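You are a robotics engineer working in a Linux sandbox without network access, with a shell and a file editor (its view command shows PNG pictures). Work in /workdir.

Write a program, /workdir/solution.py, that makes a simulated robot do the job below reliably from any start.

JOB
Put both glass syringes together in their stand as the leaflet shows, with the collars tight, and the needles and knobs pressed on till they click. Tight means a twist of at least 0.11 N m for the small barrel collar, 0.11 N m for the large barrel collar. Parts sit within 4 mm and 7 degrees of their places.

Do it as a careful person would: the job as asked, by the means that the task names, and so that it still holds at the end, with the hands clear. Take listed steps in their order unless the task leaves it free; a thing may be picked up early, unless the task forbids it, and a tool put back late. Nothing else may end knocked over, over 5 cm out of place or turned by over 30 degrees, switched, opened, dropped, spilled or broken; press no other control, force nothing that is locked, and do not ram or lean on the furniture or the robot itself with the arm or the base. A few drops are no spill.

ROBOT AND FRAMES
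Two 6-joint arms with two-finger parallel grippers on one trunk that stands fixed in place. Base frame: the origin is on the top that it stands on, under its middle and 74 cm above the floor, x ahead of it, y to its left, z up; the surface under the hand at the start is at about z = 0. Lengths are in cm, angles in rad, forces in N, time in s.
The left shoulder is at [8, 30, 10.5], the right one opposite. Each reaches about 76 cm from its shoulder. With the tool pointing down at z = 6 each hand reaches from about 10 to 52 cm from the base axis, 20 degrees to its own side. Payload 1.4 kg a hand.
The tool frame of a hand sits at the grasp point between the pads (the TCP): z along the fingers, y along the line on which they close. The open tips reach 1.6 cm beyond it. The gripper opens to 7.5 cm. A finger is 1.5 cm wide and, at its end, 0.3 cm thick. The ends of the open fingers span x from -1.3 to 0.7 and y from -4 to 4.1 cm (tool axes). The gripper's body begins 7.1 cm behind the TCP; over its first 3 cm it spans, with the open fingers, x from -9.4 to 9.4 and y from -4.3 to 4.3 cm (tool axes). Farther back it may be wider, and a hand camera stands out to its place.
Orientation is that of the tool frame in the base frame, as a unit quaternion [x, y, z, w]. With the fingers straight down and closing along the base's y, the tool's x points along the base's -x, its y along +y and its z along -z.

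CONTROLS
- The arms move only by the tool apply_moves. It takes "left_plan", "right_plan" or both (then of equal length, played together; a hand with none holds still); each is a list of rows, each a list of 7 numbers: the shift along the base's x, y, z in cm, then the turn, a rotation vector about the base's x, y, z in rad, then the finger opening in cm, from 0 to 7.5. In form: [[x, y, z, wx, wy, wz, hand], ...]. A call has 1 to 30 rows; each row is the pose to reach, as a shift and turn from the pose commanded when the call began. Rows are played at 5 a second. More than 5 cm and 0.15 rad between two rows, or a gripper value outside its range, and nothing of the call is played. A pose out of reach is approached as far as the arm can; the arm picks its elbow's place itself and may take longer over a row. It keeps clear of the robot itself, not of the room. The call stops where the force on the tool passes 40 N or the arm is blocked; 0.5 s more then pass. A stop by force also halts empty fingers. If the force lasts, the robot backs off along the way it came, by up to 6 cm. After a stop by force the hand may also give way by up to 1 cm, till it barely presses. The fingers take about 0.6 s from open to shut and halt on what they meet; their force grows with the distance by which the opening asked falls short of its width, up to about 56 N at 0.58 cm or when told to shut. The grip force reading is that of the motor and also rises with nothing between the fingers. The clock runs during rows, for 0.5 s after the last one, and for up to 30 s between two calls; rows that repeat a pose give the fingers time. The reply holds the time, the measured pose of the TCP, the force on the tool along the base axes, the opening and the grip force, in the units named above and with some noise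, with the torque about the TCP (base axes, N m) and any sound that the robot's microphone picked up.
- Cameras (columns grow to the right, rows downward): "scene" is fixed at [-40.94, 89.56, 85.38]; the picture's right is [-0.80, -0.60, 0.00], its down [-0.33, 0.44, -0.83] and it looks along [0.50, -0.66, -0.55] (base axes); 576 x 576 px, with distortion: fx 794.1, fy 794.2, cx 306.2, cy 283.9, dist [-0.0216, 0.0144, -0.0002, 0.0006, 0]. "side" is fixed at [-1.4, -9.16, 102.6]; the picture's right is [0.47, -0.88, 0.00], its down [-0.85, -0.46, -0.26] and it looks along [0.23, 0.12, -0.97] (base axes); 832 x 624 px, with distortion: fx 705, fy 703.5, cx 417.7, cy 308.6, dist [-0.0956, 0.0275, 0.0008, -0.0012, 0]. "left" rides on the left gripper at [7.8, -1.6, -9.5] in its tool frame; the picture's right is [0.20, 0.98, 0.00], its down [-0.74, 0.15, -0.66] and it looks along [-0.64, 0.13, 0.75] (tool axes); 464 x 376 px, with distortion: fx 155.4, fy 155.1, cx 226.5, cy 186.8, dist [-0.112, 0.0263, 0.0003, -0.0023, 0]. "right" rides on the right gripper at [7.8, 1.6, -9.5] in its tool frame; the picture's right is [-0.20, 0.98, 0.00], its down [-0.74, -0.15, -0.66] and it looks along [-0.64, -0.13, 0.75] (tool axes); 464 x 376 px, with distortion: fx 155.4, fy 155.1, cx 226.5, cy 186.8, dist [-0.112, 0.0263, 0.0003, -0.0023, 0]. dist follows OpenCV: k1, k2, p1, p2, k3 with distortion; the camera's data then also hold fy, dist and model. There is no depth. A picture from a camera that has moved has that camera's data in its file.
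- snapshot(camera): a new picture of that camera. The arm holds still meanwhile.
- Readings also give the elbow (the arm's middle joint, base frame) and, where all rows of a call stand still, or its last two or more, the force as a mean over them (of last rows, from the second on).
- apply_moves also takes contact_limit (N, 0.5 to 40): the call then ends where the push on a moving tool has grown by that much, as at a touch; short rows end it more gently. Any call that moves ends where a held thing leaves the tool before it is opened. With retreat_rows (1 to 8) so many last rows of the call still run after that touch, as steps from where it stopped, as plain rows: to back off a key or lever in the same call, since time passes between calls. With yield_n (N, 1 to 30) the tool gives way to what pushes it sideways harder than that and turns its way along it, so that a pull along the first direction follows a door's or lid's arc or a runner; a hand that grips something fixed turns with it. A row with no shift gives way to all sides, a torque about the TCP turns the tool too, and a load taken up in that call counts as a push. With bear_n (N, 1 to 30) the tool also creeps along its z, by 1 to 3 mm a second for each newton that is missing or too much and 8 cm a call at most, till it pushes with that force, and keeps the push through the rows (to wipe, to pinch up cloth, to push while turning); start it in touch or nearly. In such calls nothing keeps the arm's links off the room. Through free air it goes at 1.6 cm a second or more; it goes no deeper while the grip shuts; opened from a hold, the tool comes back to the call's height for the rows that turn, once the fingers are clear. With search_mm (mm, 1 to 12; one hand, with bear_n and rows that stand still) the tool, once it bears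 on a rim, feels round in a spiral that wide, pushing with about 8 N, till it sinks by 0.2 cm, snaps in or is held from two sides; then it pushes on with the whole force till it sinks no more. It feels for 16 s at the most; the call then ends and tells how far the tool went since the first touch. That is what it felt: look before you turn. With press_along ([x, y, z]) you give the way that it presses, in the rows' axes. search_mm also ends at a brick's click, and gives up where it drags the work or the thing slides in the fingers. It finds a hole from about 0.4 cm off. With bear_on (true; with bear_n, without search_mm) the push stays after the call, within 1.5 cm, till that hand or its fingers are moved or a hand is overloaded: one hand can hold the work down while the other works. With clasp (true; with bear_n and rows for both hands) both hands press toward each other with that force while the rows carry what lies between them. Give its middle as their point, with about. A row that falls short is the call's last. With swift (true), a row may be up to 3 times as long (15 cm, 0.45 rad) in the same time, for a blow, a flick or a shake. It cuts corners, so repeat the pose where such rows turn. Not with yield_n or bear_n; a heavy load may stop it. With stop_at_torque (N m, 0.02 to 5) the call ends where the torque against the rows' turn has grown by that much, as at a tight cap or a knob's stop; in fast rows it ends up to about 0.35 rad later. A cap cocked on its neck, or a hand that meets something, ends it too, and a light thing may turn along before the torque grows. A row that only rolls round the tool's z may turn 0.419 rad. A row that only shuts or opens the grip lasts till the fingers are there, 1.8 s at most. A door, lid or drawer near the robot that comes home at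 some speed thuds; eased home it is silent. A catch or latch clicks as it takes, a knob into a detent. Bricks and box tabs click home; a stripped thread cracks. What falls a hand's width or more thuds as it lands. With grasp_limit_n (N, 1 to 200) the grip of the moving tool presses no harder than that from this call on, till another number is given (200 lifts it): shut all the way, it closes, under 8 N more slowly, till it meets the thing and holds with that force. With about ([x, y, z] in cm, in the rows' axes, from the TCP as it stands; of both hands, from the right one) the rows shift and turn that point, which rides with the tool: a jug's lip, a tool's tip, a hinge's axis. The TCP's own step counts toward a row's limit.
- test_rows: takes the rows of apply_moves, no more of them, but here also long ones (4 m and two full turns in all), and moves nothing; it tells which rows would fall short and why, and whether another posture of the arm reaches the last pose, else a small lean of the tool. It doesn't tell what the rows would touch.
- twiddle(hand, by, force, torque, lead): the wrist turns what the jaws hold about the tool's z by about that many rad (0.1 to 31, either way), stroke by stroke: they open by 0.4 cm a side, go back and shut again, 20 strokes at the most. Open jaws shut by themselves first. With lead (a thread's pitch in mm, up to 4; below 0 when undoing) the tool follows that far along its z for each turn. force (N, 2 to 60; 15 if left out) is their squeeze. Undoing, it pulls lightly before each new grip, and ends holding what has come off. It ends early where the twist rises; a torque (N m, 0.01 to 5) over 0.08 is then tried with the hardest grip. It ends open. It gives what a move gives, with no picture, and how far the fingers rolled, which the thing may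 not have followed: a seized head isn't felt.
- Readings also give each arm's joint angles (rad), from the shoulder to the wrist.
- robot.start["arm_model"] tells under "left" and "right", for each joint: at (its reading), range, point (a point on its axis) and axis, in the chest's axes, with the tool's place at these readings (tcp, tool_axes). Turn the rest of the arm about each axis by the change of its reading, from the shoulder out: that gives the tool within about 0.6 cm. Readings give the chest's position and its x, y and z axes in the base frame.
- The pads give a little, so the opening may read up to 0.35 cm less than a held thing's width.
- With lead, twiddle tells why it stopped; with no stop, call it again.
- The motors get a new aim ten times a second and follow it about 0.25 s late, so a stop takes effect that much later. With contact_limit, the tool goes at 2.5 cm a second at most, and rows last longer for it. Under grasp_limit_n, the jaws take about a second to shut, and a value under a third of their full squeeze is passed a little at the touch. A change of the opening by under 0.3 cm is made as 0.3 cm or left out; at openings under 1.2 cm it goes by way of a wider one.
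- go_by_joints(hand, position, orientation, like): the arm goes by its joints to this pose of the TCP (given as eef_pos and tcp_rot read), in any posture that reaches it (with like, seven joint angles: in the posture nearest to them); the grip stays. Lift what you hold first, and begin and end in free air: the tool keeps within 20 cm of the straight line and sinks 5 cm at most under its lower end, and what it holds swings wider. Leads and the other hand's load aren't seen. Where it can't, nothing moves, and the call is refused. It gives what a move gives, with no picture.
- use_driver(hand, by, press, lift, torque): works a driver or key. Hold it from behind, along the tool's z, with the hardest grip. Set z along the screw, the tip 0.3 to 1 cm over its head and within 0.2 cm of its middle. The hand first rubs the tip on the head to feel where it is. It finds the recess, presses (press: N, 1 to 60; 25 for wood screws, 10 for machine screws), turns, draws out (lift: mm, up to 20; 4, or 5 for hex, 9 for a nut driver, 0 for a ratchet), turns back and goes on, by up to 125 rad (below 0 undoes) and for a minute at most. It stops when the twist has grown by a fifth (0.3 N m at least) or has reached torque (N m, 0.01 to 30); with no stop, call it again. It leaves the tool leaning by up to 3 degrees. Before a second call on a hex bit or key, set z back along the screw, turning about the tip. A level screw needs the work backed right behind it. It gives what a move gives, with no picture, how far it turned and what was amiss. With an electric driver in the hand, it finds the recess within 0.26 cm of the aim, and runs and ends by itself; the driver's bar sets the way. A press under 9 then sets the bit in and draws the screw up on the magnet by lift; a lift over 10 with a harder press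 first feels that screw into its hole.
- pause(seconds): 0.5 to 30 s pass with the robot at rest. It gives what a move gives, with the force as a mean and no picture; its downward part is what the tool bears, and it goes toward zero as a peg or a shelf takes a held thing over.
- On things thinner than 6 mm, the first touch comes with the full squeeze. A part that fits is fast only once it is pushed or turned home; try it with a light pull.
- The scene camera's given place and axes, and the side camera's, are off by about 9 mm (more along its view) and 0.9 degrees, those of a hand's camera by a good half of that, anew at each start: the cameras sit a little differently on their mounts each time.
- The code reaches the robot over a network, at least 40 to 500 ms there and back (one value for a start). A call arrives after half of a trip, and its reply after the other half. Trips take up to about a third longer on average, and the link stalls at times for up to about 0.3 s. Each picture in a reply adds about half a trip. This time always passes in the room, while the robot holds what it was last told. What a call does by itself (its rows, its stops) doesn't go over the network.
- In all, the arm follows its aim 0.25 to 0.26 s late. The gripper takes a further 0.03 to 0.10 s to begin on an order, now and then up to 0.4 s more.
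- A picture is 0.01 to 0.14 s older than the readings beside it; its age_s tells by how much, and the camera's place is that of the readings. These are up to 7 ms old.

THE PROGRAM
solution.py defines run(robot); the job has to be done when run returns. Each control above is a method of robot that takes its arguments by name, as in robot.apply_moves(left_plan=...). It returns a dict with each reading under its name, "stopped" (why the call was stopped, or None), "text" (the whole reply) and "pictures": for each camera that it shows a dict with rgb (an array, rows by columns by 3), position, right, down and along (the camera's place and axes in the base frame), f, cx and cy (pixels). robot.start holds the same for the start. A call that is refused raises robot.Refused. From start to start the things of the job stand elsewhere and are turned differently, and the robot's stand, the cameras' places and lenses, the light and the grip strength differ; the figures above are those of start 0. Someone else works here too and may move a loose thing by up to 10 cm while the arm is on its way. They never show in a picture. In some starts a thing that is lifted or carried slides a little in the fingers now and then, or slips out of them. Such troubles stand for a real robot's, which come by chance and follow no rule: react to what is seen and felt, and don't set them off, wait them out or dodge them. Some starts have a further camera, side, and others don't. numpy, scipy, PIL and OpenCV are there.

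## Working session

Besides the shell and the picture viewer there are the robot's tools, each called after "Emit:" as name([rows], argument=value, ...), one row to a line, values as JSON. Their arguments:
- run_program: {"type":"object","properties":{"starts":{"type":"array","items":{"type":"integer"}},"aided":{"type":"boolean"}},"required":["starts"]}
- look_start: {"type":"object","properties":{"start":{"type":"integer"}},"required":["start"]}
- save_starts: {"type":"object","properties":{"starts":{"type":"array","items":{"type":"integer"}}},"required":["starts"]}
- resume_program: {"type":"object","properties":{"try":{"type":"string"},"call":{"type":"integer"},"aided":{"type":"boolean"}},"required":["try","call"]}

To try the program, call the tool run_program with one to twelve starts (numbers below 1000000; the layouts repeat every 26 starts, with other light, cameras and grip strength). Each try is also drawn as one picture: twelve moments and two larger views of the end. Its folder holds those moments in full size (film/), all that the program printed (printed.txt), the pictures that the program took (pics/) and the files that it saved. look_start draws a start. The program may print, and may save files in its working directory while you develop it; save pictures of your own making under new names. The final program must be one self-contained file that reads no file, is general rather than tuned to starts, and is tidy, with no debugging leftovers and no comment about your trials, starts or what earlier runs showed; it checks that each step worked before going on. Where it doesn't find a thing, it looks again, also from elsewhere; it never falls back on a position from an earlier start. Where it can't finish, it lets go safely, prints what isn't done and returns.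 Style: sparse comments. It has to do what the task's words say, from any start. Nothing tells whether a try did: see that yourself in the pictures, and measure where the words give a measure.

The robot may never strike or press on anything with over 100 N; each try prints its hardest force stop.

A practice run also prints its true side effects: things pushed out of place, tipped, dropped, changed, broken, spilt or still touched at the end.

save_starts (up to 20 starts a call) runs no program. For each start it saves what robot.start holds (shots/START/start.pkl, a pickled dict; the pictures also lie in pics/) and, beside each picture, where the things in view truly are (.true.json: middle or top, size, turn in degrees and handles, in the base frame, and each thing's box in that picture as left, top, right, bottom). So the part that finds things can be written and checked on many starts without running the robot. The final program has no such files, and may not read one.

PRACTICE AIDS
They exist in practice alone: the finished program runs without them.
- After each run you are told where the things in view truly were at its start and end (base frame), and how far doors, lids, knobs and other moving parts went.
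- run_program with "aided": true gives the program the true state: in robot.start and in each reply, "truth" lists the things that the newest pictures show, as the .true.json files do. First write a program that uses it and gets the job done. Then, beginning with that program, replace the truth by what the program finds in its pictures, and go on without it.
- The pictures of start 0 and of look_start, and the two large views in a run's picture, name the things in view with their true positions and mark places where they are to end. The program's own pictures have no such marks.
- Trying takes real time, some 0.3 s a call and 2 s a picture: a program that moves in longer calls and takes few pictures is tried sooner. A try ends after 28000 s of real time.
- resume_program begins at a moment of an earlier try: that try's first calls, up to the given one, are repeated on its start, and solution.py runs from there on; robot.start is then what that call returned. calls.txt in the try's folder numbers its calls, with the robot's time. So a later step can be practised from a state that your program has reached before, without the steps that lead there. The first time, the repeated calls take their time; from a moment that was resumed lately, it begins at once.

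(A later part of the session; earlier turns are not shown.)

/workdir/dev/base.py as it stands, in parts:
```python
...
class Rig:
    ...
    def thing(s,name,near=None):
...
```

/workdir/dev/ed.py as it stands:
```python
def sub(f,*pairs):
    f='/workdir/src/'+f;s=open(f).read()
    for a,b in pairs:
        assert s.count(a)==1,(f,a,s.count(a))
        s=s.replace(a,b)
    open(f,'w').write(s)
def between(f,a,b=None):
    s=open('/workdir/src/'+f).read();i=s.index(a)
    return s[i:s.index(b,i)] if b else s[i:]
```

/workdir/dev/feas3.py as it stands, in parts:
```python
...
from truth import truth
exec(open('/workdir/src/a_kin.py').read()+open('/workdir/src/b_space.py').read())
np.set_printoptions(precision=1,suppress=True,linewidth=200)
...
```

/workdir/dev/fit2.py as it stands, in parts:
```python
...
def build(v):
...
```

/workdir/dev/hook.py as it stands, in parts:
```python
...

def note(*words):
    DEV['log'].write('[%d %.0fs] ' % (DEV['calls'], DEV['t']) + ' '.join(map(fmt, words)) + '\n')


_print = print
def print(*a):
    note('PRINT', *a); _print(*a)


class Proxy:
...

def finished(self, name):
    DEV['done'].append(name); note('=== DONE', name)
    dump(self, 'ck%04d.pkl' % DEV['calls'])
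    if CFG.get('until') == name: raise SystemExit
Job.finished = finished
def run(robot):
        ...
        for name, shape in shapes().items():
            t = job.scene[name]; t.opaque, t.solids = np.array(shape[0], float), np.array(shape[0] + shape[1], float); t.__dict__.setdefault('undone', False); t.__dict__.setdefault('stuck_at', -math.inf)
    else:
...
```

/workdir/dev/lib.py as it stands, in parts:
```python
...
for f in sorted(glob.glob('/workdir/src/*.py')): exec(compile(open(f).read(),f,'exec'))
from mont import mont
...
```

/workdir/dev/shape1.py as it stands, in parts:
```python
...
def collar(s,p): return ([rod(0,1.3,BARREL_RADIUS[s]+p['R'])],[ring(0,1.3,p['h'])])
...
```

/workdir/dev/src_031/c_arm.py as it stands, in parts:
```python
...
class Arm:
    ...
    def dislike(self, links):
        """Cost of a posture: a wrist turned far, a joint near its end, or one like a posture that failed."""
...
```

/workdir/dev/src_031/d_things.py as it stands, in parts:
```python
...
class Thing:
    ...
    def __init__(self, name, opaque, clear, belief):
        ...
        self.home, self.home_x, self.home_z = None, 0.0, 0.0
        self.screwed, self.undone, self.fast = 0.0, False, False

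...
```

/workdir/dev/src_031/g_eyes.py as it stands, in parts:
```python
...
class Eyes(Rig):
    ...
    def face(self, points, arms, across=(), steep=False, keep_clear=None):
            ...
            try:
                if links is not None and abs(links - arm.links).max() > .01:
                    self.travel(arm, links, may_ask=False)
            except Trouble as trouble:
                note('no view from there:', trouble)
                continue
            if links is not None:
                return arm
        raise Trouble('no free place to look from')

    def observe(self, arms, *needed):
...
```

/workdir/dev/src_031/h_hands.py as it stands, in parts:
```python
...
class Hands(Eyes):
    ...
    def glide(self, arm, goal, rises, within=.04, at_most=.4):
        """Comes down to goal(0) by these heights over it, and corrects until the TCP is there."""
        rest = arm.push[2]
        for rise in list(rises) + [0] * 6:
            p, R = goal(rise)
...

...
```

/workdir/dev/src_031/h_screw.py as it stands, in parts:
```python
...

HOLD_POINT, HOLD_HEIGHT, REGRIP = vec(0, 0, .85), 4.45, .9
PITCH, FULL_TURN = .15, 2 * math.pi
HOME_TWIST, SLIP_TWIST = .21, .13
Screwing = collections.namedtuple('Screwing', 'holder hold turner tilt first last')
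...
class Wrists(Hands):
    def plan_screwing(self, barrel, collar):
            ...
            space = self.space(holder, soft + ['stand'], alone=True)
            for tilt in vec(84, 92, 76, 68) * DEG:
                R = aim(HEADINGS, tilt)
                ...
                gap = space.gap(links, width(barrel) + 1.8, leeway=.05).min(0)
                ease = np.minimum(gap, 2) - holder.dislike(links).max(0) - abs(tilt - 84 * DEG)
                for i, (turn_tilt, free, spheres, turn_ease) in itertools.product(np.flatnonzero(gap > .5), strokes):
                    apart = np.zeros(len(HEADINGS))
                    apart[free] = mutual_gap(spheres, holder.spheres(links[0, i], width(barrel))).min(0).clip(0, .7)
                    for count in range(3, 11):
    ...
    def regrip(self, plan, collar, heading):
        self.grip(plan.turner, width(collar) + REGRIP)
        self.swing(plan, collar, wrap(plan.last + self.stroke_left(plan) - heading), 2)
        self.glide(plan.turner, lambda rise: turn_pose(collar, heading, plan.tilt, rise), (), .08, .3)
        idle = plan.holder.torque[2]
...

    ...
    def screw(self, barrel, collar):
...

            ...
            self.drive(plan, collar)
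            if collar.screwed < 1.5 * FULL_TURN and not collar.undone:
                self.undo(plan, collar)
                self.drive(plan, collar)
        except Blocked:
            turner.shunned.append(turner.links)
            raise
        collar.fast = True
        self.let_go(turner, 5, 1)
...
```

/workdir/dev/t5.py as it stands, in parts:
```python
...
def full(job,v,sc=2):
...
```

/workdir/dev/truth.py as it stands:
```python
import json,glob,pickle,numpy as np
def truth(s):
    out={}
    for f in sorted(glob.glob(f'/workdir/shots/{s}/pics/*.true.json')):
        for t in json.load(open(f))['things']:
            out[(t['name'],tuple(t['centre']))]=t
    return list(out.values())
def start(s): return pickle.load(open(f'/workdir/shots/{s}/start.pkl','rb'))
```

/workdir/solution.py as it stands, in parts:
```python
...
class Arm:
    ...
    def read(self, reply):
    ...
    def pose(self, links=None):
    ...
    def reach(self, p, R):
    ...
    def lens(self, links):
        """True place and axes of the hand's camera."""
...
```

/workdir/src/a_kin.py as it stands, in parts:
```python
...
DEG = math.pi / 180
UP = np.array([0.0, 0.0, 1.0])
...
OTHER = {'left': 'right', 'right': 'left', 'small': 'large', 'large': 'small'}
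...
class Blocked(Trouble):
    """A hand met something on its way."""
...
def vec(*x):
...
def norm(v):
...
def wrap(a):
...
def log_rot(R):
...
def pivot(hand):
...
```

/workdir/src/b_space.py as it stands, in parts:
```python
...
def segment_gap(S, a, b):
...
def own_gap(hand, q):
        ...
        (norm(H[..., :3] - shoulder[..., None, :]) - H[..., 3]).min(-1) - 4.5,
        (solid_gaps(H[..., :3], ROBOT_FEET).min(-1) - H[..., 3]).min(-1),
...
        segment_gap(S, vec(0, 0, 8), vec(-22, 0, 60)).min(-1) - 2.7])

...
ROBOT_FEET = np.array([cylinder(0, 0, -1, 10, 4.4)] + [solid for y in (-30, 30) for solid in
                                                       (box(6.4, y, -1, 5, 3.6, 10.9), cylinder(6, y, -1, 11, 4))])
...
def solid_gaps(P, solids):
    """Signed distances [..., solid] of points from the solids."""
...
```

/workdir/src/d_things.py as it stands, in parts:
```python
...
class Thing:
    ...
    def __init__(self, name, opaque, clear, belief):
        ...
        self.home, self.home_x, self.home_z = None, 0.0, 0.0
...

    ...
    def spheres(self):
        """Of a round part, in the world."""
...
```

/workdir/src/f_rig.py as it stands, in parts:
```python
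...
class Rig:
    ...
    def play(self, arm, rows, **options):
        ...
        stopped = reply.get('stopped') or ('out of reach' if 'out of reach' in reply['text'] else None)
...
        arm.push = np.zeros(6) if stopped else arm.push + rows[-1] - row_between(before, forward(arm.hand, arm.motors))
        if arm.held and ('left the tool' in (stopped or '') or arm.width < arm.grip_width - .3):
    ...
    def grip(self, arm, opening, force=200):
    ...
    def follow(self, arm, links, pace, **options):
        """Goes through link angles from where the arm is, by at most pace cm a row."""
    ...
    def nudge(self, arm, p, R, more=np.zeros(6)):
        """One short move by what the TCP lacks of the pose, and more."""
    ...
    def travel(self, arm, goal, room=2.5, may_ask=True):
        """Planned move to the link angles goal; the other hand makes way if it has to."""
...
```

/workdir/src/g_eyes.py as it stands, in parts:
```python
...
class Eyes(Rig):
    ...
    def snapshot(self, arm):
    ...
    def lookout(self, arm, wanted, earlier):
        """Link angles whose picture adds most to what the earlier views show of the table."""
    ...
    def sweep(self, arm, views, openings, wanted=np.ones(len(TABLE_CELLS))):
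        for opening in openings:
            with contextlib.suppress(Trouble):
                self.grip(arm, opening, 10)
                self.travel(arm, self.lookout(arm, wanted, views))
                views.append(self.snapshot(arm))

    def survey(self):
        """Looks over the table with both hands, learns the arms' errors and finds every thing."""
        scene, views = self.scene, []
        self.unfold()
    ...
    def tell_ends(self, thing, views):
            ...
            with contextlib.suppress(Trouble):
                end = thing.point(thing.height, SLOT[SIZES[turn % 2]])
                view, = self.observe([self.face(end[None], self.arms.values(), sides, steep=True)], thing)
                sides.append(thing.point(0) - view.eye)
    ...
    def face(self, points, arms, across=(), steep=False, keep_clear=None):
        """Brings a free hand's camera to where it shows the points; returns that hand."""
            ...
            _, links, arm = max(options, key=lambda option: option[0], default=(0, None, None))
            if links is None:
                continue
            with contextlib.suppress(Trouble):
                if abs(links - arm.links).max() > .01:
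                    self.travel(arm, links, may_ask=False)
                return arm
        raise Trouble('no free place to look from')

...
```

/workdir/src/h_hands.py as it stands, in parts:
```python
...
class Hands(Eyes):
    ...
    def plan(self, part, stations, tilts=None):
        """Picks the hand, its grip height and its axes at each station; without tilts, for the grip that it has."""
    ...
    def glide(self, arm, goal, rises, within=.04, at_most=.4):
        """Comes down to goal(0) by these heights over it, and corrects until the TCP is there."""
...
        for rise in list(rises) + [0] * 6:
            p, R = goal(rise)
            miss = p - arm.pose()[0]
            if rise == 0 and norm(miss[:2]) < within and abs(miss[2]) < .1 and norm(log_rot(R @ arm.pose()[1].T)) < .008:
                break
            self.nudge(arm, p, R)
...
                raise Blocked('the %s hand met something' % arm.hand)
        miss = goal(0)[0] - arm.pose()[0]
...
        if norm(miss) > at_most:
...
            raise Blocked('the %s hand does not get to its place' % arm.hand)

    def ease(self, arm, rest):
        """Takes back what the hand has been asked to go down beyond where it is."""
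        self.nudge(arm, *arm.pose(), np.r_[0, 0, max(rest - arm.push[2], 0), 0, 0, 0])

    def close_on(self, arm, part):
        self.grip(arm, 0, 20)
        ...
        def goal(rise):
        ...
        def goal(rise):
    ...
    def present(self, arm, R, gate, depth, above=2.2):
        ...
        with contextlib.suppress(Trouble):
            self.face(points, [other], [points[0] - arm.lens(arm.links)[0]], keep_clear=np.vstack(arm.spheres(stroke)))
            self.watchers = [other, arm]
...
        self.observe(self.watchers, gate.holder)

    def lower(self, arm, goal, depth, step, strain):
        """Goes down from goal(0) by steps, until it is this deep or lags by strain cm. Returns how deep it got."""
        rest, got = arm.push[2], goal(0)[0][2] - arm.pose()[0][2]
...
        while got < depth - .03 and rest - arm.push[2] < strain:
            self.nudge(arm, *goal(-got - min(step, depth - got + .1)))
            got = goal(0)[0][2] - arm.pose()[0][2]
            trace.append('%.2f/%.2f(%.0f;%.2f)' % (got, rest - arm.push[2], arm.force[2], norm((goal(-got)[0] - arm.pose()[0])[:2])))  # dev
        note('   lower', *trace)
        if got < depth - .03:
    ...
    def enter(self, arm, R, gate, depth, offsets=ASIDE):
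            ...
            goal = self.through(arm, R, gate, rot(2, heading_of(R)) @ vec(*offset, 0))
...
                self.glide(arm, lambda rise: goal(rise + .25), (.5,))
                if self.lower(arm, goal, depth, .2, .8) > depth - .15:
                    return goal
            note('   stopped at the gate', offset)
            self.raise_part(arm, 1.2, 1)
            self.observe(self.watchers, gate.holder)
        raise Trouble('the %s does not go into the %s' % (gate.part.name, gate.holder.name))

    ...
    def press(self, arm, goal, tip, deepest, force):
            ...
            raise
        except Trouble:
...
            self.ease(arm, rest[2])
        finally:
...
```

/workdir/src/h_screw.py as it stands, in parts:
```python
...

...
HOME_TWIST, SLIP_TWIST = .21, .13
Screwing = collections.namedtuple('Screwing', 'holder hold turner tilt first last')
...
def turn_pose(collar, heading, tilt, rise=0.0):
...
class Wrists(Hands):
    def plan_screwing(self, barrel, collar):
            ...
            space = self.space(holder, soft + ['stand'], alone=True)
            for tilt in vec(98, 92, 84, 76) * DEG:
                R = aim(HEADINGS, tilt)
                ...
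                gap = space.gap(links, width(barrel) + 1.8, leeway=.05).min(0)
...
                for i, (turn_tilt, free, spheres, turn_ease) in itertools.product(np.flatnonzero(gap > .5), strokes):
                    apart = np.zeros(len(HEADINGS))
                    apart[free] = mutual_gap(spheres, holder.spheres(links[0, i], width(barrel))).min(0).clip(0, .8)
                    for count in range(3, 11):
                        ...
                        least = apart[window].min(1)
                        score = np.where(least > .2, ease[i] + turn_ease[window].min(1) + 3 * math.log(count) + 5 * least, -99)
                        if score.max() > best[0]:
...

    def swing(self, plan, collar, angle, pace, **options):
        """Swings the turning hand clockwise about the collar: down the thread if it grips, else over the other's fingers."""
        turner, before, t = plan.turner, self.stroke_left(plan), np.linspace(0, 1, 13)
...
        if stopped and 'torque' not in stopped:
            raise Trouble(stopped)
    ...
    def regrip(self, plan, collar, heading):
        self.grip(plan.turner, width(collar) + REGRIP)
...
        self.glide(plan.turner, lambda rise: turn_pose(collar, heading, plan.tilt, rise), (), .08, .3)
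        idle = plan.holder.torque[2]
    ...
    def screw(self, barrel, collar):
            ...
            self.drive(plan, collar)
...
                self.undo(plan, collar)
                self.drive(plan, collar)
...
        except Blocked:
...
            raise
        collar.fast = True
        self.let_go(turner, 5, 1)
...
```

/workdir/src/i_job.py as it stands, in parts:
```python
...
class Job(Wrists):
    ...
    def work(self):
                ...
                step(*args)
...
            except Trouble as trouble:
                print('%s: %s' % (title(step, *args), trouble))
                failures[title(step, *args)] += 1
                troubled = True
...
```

```bash
cd /workdir/dev; diff -r ../src src_031 && echo same; cat > e1.py <<'E'
from ed import *
sub('b_space.py',
("""        (solid_gaps(H[..., :3], ROBOT_FEET).min(-1) - H[..., 3]).min(-1),
""","""        (solid_gaps(H[..., :3], ROBOT_FEET).min(-1) - H[..., 3]).min(-1),
        segment_gap(S, pivot(OTHER[hand]), pivot(OTHER[hand]) + 12 * UP).min(-1) - 6.5,
"""))
sub('f_rig.py',
("""        arm.push = np.zeros(6) if stopped""","""        if stopped == 'out of reach':
            arm.shunned.append(arm.links)
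        arm.push = np.zeros(6) if stopped"""))
sub('h_hands.py',
(between('h_hands.py',"        rest = arm.push[2]\n        for rise in list","    def close_on"),
'''        rest = arm.push.copy()
        for rise in list(rises) + [0] * 6:
            p, R = goal(rise)
            miss = p - arm.pose()[0]
            if rise == 0 and norm(miss[:2]) < within and abs(miss[2]) < .1 and norm(log_rot(R @ arm.pose()[1].T)) < .008:
                break
            self.nudge(arm, p, R)
            if rest[2] - arm.push[2] > 1.1 or norm((rest - arm.push)[:2]) > 2.5:
                self.nudge(arm, *arm.pose(), rest - arm.push)
                raise Blocked('the %s hand met something' % arm.hand)
        miss = goal(0)[0] - arm.pose()[0]
        note('   glide miss', miss, log_rot(goal(0)[1] @ arm.pose()[1].T) / DEG, 'lag', (rest - arm.push)[:3])
        if norm(miss) > at_most:
            self.nudge(arm, *arm.pose(), rest - arm.push)
            raise Blocked('the %s hand does not get to its place' % arm.hand)

    def ease(self, arm, rest):
        """Takes back what the hand has been asked to go down beyond where it is."""
        self.nudge(arm, *arm.pose(), np.r_[0, 0, max(rest - arm.push[2], 0), 0, 0, 0])

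'''),
("        trace = []\n","        trace = []  # dev\n"),
("norm((goal(-got)[0] - arm.pose()[0])[:2])))\n","norm((goal(-got)[0] - arm.pose()[0])[:2])))  # dev\n"),
("""            try:
                self.glide(arm, lambda rise: goal(rise + .25), (.5,))
                if self.lower(arm, goal, depth, .2, .8) > depth - .15:
                    return goal
            except Blocked as trouble:
                note('   ', trouble)
""","""            with contextlib.suppress(Blocked):
                self.glide(arm, lambda rise: goal(rise + .25), (.5,))
                if self.lower(arm, goal, depth, .2, .8) > depth - .15:
                    return goal
"""),
("""        try:
            self.face(points, [other], [points[0] - arm.lens(arm.links)[0]], keep_clear=np.vstack(arm.spheres(stroke)))
            self.watchers = [other, arm]
        except Trouble as trouble:
            note('no side view:', trouble)
""","""        with contextlib.suppress(Trouble):
            self.face(points, [other], [points[0] - arm.lens(arm.links)[0]], keep_clear=np.vstack(arm.spheres(stroke)))
            self.watchers = [other, arm]
        note('   watchers', len(self.watchers))
"""),
("""        except Trouble as trouble:
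            note('   press ended:', trouble)
""","""        except Trouble:
            note('   press ended')
"""))
sub('g_eyes.py',
("""            try:
                self.grip(arm, opening, 10)
                self.travel(arm, self.lookout(arm, wanted, views))
                views.append(self.snapshot(arm))
            except Trouble as trouble:
                note('skipped a view:', trouble)
""","""            with contextlib.suppress(Trouble):
                self.grip(arm, opening, 10)
                self.travel(arm, self.lookout(arm, wanted, views))
                views.append(self.snapshot(arm))
"""),
("""            try:
                end = thing.point""","""            with contextlib.suppress(Trouble):
                end = thing.point"""),
("""            except Trouble as trouble:
                note('no look:', trouble)
""",""),
("""            try:
                if links is not None and abs(links - arm.links).max() > .01:
                    self.travel(arm, links, may_ask=False)
            except Trouble as trouble:
                note('no view from there:', trouble)
                continue
            if links is not None:
                return arm
""","""            if links is None:
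                continue
            with contextlib.suppress(Trouble):
                if abs(links - arm.links).max() > .01:
                    self.travel(arm, links, may_ask=False)
                return arm
"""))
sub('i_job.py',
("                self.finished(title(step, *args))\n","                self.finished(title(step, *args))  # dev\n"),
("""
    def finished(self, name):
        pass
""",""))
sub('a_kin.py',("""def note(*words):
    pass


def truly(collar):
    pass


""",""))
sub('d_things.py',("self.screwed, self.undone, self.fast = 0.0, False, False","self.screwed, self.stuck_at, self.undone, self.fast = 0.0, -math.inf, False, False"))
sub('h_screw.py',
("HOLD_POINT, HOLD_HEIGHT, REGRIP = vec(0, 0, .85), 4.45, .9\nPITCH, FULL_TURN = .15, 2 * math.pi\n",
 "HOLD_POINT, HOLD_HEIGHT, REGRIP, HOP = vec(0, 0, .85), 4.45, .9, .7\nPITCH, FULL_TURN, LEAST_TURNS = .15, 2 * math.pi, 1.85\n"),
("vec(84, 92, 76, 68) * DEG","vec(98, 92, 84, 76) * DEG"),
("- abs(tilt - 84 * DEG)","- abs(tilt - 92 * DEG)"),
(".min(0).clip(0, .7)",".min(0).clip(0, .8)"),
("""    def swing(self, plan, collar, angle, pace, **options):
        \"\"\"Swings the turning hand clockwise about the collar's axis, following the thread while it grips.\"\"\"
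        turner, before, t = plan.turner, self.stroke_left(plan), np.linspace(0, 1, 13)[1:]
        p, R = turn_pose(collar, plan.last + before - t * angle, plan.tilt)
        sink = .1 * angle * t[:, None] * UP * (turner.opening == 0)
        stopped = self.follow(turner, turner.reach(p - sink, R), pace, **options)
""","""    def swing(self, plan, collar, angle, pace, **options):
        \"\"\"Swings the turning hand clockwise about the collar: down the thread if it grips, else over the other's fingers.\"\"\"
        turner, before, t = plan.turner, self.stroke_left(plan), np.linspace(0, 1, 13)
        rise = -.1 * angle * t if turner.opening == 0 else np.full(len(t), HOP)
        p, R = turn_pose(collar, plan.last + before - t * angle, plan.tilt, rise[:, None])
        stopped = self.follow(turner, turner.reach(p, R)[int(turner.opening == 0):], pace, **options)
"""),
("""        self.swing(plan, collar, wrap(plan.last + self.stroke_left(plan) - heading), 2)
""","""        angle = wrap(plan.last + self.stroke_left(plan) - heading)
        if abs(angle) > 3 * DEG:
            self.swing(plan, collar, angle, 2)
"""),
("""            if collar.screwed < 1.5 * FULL_TURN and not collar.undone:
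                self.undo(plan, collar)
                self.drive(plan, collar)
        except Blocked:
            turner.shunned.append(turner.links)
            raise
""","""            if collar.screwed < FULL_TURN and not collar.undone:
                self.undo(plan, collar)
                self.drive(plan, collar)
            if collar.stuck_at + 20 * DEG < collar.screwed < LEAST_TURNS * FULL_TURN:
                collar.stuck_at = collar.screwed
                raise Blocked('the %s resists early; it is tried again with another hold' % collar.name)
        except Blocked:
            for arm in (turner, holder):
                arm.shunned.append(arm.links)
            raise
"""))
E
python3 e1.py
cd ..; cat > build.sh <<'E'
#!/bin/bash
# build.sh            -> final ; build.sh "{cfg}" -> with development hooks
cd /workdir
python3 - "$1" <<'P'
import sys,glob
s=''.join(open(f).read() for f in sorted(glob.glob('src/*.py')))
if sys.argv[1]: s+=open('dev/hook.py').read().replace('__CFG__',sys.argv[1])
else: s=''.join(l for l in s.splitlines(True) if not l.strip().startswith('note(') and not l.rstrip().endswith('# dev'))
open('solution.py','w').write(s)
P
python3 -m py_compile solution.py && wc -l solution.py
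E
sed -i 's/^for f in sorted(glob.glob/def note(*w): pass\ndef truly(c): pass\nfor f in sorted(glob.glob/' dev/lib.py
echo 'Job.finished=lambda s,n:None' >> dev/lib.py
sed -i "s/collar.screwed+=11\*(collar.size=='large' or collar.undone)/collar.screwed+=11.5*(collar.size=='large' or collar.undone)/" dev/dry.py
sed -i "s/t.__dict__.setdefault('undone', False)/t.__dict__.setdefault('undone', False); t.__dict__.setdefault('stuck_at', -math.inf)/" dev/hook.py
./build.sh; grep -n "note\|truly\|trace" solution.py
cd dev; export OMP_NUM_THREADS=1; (python3 dry.py 0 1 2 3 4 5 6 7 8 9 10 11 12 > /tmp/d1.txt 2>&1 &  python3 dry.py 13 14 15 16 17 18 19 20 21 22 23 24 25 > /tmp/d2.txt 2>&1; wait); cat /tmp/d1.txt /tmp/d2.txt | cut -c1-330
```

```text
same
2145 solution.py
295:    """Motor angles are what the robot reads; link angles are where the arm truly is."""
359:        """The pose that would be read with the TCP truly at p, R."""
0 [] calls 428 rows 1473 12s | l2.98 l2.99 l1.38 l2.59 l1.01 l2.50 r2.74 r2.50 l2.59 l2.23 Sr12.41[,35.,330.,270.], Sr12.77[,35.,300.,240.], r2.48 r2.49 | []
1 [] calls 425 rows 1294 11s | r2.99 r2.97 r1.60 r2.59 r1.67 r2.90 r2.73 r2.72 r2.63 r2.73 Sl11.59[35.,75.,0.], Sl14.26[35.,75.,0.], r2.54 r2.63 | []
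2 [] calls 431 rows 1445 12s | l2.98 l2.94 r1.66 r2.98 l1.61 l2.47 r2.93 r2.51 r2.80 r1.95 Sl11.41[43.,97.5,22.5], Sl13.51[,43.,105.,30.], r2.71 r2.36 | []
3 [] calls 424 rows 1292 10s | r2.98 r2.99 r1.68 r2.97 r1.68 r2.89 r2.83 r2.74 r2.68 r2.74 Sl11.92[,35.,420.,345.], Sl13.47[,27.,420.,345.], r2.72 r2.36 | []
4 [] calls 431 rows 1404 12s | l2.99 l2.99 l1.29 l2.38 l1.56 l2.87 r2.87 r2.74 r2.75 r2.65 Sl11.77[35.,82.5,7.5], Sr13.75[,35.,337.5,262.5], r2.74 r2.65 | []
5 [] calls 448 rows 1461 12s | r2.99 r2.99 r1.63 r2.74 r1.62 r2.72 r2.73 r2.71 r2.56 r2.38 r2.59 r3.00 r2.59 Sl11.86[35.,90.,15.], Sl14.14[,35.,427.5,352.5], r2.49 r2.42 | []
6 [] calls 435 rows 1456 11s | l2.98 l2.99 l1.57 l2.38 l1.61 l2.66 l2.56 l2.65 l2.36 l2.57 Sr10.49[,27.,367.5,307.5], Sr14.14[,35.,352.5,277.5], l2.11 r2.34 | []
7 [] calls 429 rows 1488 14s | l2.98 l2.98 l1.57 l2.98 l1.68 l2.91 r2.99 r2.74 r2.83 l2.52 Sl11.31[,35.,112.5,52.5], Sr14.15[,35.,345.,270.], r2.61 r2.48 | []
8 [] calls 435 rows 1481 14s | l2.99 l2.98 r1.42 r2.98 l1.62 l2.89 l2.72 l2.72 l2.74 l2.45 Sl11.32[43.,97.5,22.5], Sr14.23[,35.,345.,270.], r2.47 r2.47 | []
9 [] calls 452 rows 1461 10s | l2.99 l2.99 l1.42 l2.99 l1.46 l2.25 l2.98 l2.48 l2.78 l2.49 Sr12.24[,27.,375.,300.], Sr13.66[,43.,345.,277.5], r3.00 l2.73 r2.98 l2.73 l2.48 | []
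10 [] calls 433 rows 1402 9s | l2.99 l2.99 l1.68 l2.98 l1.64 l2.74 l2.98 l2.48 l2.81 l2.71 Sr12.02[,27.,375.,307.5], Sr14.18[,35.,360.,285.], l2.58 r0.78 | []
11 [] calls 434 rows 1341 11s | l2.97 l2.99 l1.46 l2.91 l1.47 l2.63 l2.73 r2.49 l2.78 l2.62 Sr11.53[,43.,307.5,270.,], Sr14.22[,35.,352.5,277.5], l2.71 r2.12 | []
12 [] calls 432 rows 1407 11s | l2.98 l2.97 r1.39 r2.86 l1.64 l2.81 l2.49 r2.66 l2.48 r2.35 Sr11.20[,51.,337.5,262.5], Sr14.27[,35.,352.5,277.5], r2.33 r2.48 | []
13 [] calls 429 rows 1358 13s | l2.99 l2.99 r1.68 r2.98 l1.57 l2.29 r2.98 r2.68 r2.77 r2.48 Sr11.65[,51.,300.,240.], Sl14.20[35.,82.5,7.5], r2.45 r2.47 | []
14 [] calls 433 rows 1420 11s | l2.98 l2.98 r1.43 r2.99 l1.63 l2.68 r2.73 r2.62 r2.49 l2.68 Sl10.90[43.,82.5,7.5], Sr14.27[,35.,345.,270.], l2.19 l2.48 | []
15 [] calls 435 rows 1412 10s | l2.99 l3.00 l1.68 l3.00 l1.66 l2.85 l2.75 l2.24 l2.73 l2.74 Sr11.23[,35.,345.,270.], Sr13.52[,27.,367.5,292.5], r2.36 l2.62 | []
16 [] calls 433 rows 1468 17s | l2.98 l2.98 l1.52 l2.99 l1.57 l2.85 l2.74 r2.73 l2.69 r2.62 Sr12.27[,43.,322.5,262.5], Sr13.94[,35.,322.5,247.5], l2.49 r2.66 | []
17 [] calls 450 rows 1503 13s | l2.99 l2.73 r1.55 r2.25 r1.42 r2.98 r2.72 r2.51 l2.73 r2.09 Sr11.77[,35.,345.,270.], Sr13.11[,43.,330.,277.5], r0.63 l2.67 r2.68 l2.67 r2.41 | []
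18 [] calls 435 rows 1437 12s | l2.98 l2.98 l1.48 l2.98 l1.56 l2.37 l2.63 r2.48 l2.73 l2.42 Sr11.18[,27.,360.,292.5], Sr14.21[,35.,352.5,277.5], l1.73 l2.48 | []
19 [] calls 469 rows 1572 13s | r2.99 l2.99 l1.58 l2.98 r1.63 r2.81 r2.99 r2.74 r2.80 r2.13 r2.73 r2.82 r2.73 Sl11.97[,35.,105.,60.], Sl13.09[35.,82.5,7.5], r0.66 r2.73 r2.70 r2.73 r2.52 | []
20 [] calls 431 rows 1432 15s | r2.98 l2.99 r1.70 r3.00 r1.65 r2.86 r2.99 r2.73 r2.66 r2.73 Sl11.12[,35.,420.,345.], Sl14.27[35.,82.5,7.5], r2.75 r2.62 | []
21 [] calls 433 rows 1373 12s | l2.98 l2.98 l1.47 l3.00 l1.47 l2.69 l2.99 l2.72 l2.84 l2.56 Sr11.83[,35.,352.5,277.5], Sr13.20[,51.,337.5,277.5], l2.61 r0.79 | []
22 [] calls 434 rows 1467 16s | l2.98 l2.98 l1.50 l2.97 l1.43 l2.65 l2.78 l2.73 l2.73 l2.66 Sr11.48[,27.,367.5,292.5], Sr12.18[,27.,382.5,307.5], l1.94 l2.47 | []
23 [] calls 435 rows 1458 13s | l2.98 l2.98 l1.51 l3.00 l1.64 l2.87 l2.92 l2.72 l2.74 l2.73 Sr11.52[,35.,352.5,277.5], Sr13.14[,27.,352.5,277.5], r2.58 l2.55 | []
24 [] calls 432 rows 1362 10s | l2.98 l2.99 l1.17 l2.98 l1.61 l2.47 l2.48 r2.51 r2.23 r2.44 Sr11.17[,43.,345.,277.5], Sr14.16[,35.,352.5,277.5], l2.47 r2.45 | []
25 [] calls 435 rows 1406 10s | l3.00 l2.98 l1.39 l2.82 l1.55 l2.88 l2.74 r2.66 l2.60 l2.73 Sr11.45[,35.,345.,277.5], Sr14.22[,35.,345.,270.], l2.55 l2.63 | []
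```

```bash
cd /workdir/dev; for n in $(seq 0 25); do grep "plan screwing" /tmp/dry$n.log | head -1 | cut -d' ' -f3-; done | cat -n
```

```text
     1	right 12.41 92.00 120.00 [ 35. 330. 270.]
     2	left 11.59 98.00 -67.50 [35. 75.  0.]
     3	left 11.41 92.00 -52.50 [43.  97.5 22.5]
     4	left 11.92 98.00 -90.00 [ 35. 420. 345.]
     5	left 11.77 92.00 -75.00 [35.  82.5  7.5]
     6	left 11.86 92.00 -75.00 [35. 90. 15.]
     7	right 10.49 98.00 45.00 [ 27.  367.5 307.5]
     8	left 11.31 92.00 -97.50 [ 35.  112.5  52.5]
     9	left 11.32 92.00 -60.00 [43.  97.5 22.5]
    10	right 12.24 98.00 60.00 [ 27. 375. 300.]
    11	right 12.02 98.00 52.50 [ 27.  375.  307.5]
    12	right 11.53 92.00 105.00 [ 43.  307.5 270. ]
    13	right 11.20 92.00 60.00 [ 51.  337.5 262.5]
    14	right 11.65 92.00 90.00 [ 51. 300. 240.]
    15	left 10.90 92.00 -75.00 [43.  82.5  7.5]
    16	right 11.23 92.00 67.50 [ 35. 345. 270.]
    17	right 12.27 92.00 112.50 [ 43.  322.5 262.5]
    18	right 11.77 92.00 67.50 [ 35. 345. 270.]
    19	right 11.18 98.00 37.50 [ 27.  360.  292.5]
    20	left 11.97 92.00 -97.50 [ 35. 105.  60.]
    21	left 11.12 92.00 -112.50 [ 35. 420. 345.]
    22	right 11.83 92.00 75.00 [ 35.  352.5 277.5]
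    23	right 11.48 98.00 45.00 [ 27.  367.5 292.5]
    24	right 11.52 92.00 90.00 [ 35.  352.5 277.5]
    25	right 11.17 92.00 67.50 [ 43.  345.  277.5]
    26	right 11.45 92.00 67.50 [ 35.  345.  277.5]
```

```bash
cd /workdir/dev; cat > e2.py <<'E'
from ed import *
sub('h_screw.py',
("vec(98, 92, 84, 76) * DEG","vec(97, 92, 84, 76) * DEG"),
("ease = np.minimum(gap, 2) - holder.dislike(links).max(0) - abs(tilt - 92 * DEG)","ease = np.minimum(gap, 1.3) - holder.dislike(links).max(0)"),
("+ 5 * least, -99)","+ 6 * least, -99)"))
E
python3 e2.py; export OMP_NUM_THREADS=1; (python3 dry.py 0 1 2 3 4 5 6 7 8 9 10 11 12 > /tmp/d1.txt 2>&1 &  python3 dry.py 13 14 15 16 17 18 19 20 21 22 23 24 25 > /tmp/d2.txt 2>&1; wait); cat /tmp/d1.txt /tmp/d2.txt | cut -c1-30 | tr '\n' ';'; echo; for n in $(seq 0 25); do echo $n $(grep "plan screwing" /tmp/dry$n.log | cut -d' ' -f3- | tr '\n' '|'); done; cd ..; ./build.sh "dict(guard=9000)"
```

```text
0 [] calls 427 rows 1416 10s |;1 [] calls 425 rows 1296 10s |;2 [] calls 430 rows 1420 11s |;3 [] calls 424 rows 1299 9s | ;4 [] calls 431 rows 1358 11s |;5 [] calls 448 rows 1459 10s |;6 [] calls 435 rows 1452 9s | ;7 [] calls 429 rows 1454 12s |;8 [] calls 434 rows 1447 12s |;9 [] calls 452 rows 1470 8s | ;10 [] calls 433 rows 1401 8s |;11 [] calls 434 rows 1408 9s |;12 [] calls 432 rows 1413 9s |;13 [] calls 429 rows 1325 11s ;14 [] calls 433 rows 1405 9s |;15 [] calls 436 rows 1431 9s |;16 [] calls 433 rows 1440 15s ;17 [] calls 450 rows 1518 11s ;18 [] calls 436 rows 1452 10s ;19 [] calls 469 rows 1572 11s ;20 [] calls 431 rows 1371 14s ;21 [] calls 433 rows 1395 11s ;22 [] calls 433 rows 1456 13s ;23 [] calls 435 rows 1470 11s ;24 [] calls 432 rows 1369 9s |;25 [] calls 435 rows 1413 9s |;
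0 right 12.57 92.00 120.00 [ 43. 322.5 277.5]|right 12.99 92.00 105.00 [ 35. 300. 240.]|
1 left 12.50 97.00 -67.50 [35. 75. 0.]|left 14.39 92.00 -82.50 [35. 75. 0.]|
2 left 11.95 97.00 -60.00 [35. 97.5 22.5]|left 13.85 92.00 -97.50 [ 43. 105. 30.]|
3 left 12.84 97.00 -90.00 [ 35. 420. 345.]|left 14.51 97.00 -60.00 [ 35. 420. 345.]|
4 left 11.98 92.00 -97.50 [ 51. 105. 60.]|right 13.88 92.00 97.50 [ 35. 337.5 262.5]|
5 left 12.21 97.00 -75.00 [35. 90. 15.]|left 14.34 92.00 -97.50 [ 35. 427.5 352.5]|
6 right 11.30 97.00 45.00 [ 27. 367.5 307.5]|right 14.36 92.00 82.50 [ 35. 352.5 277.5]|
7 left 11.69 92.00 -97.50 [ 43. 105. 60.]|right 14.28 92.00 90.00 [ 35. 345. 270.]|
8 right 11.90 97.00 52.50 [ 35. 345. 270.]|right 14.36 92.00 75.00 [ 35. 345. 270.]|
9 right 12.93 97.00 60.00 [ 27. 375. 300.]|right 14.25 97.00 52.50 [ 35. 367.5 292.5]|
10 right 12.55 97.00 52.50 [ 27. 375. 307.5]|right 14.31 92.00 82.50 [ 35. 360. 285.]|
11 right 12.21 97.00 60.00 [ 27. 360. 285.]|right 14.35 92.00 75.00 [ 35. 352.5 277.5]|
12 right 11.72 97.00 60.00 [ 51. 337.5 262.5]|right 14.40 92.00 75.00 [ 35. 352.5 277.5]|
13 right 11.89 92.00 90.00 [ 43. 292.5 247.5]|left 14.34 92.00 -75.00 [35. 82.5 7.5]|
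14 right 11.31 97.00 60.00 [ 35. 352.5 285. ]|right 14.40 92.00 67.50 [ 35. 345. 270.]|
15 right 11.97 97.00 52.50 [ 27. 360. 285.]|right 14.20 97.00 60.00 [ 35. 367.5 292.5]|
16 right 12.45 92.00 105.00 [ 43. 307.5 262.5]|right 14.07 92.00 112.50 [ 35. 322.5 247.5]|
17 right 12.25 97.00 52.50 [ 35. 345. 270.]|right 13.56 92.00 60.00 [ 43. 337.5 277.5]|
18 right 12.02 97.00 37.50 [ 27. 360. 292.5]|right 14.37 92.00 75.00 [ 35. 352.5 277.5]|
19 left 12.19 92.00 -97.50 [ 35. 105. 60.]|left 13.89 92.00 -112.50 [35. 82.5 7.5]|
20 left 11.12 92.00 -112.50 [51. 82.5 45. ]|left 14.40 92.00 -75.00 [35. 82.5 7.5]|
21 right 12.52 97.00 60.00 [ 35. 352.5 277.5]|right 14.12 97.00 60.00 [ 35. 367.5 292.5]|
22 right 12.41 97.00 45.00 [ 27. 367.5 292.5]|right 13.30 97.00 22.50 [ 27. 382.5 307.5]|
23 right 11.30 92.00 90.00 [ 35. 352.5 277.5]|right 13.37 97.00 45.00 [ 35. 352.5 277.5]|
24 right 11.84 97.00 67.50 [ 43. 345. 277.5]|right 14.37 92.00 75.00 [ 35. 352.5 277.5]|
25 right 11.98 97.00 60.00 [ 35. 345. 277.5]|right 14.35 92.00 75.00 [ 35. 345. 270.]|
2296 solution.py
```

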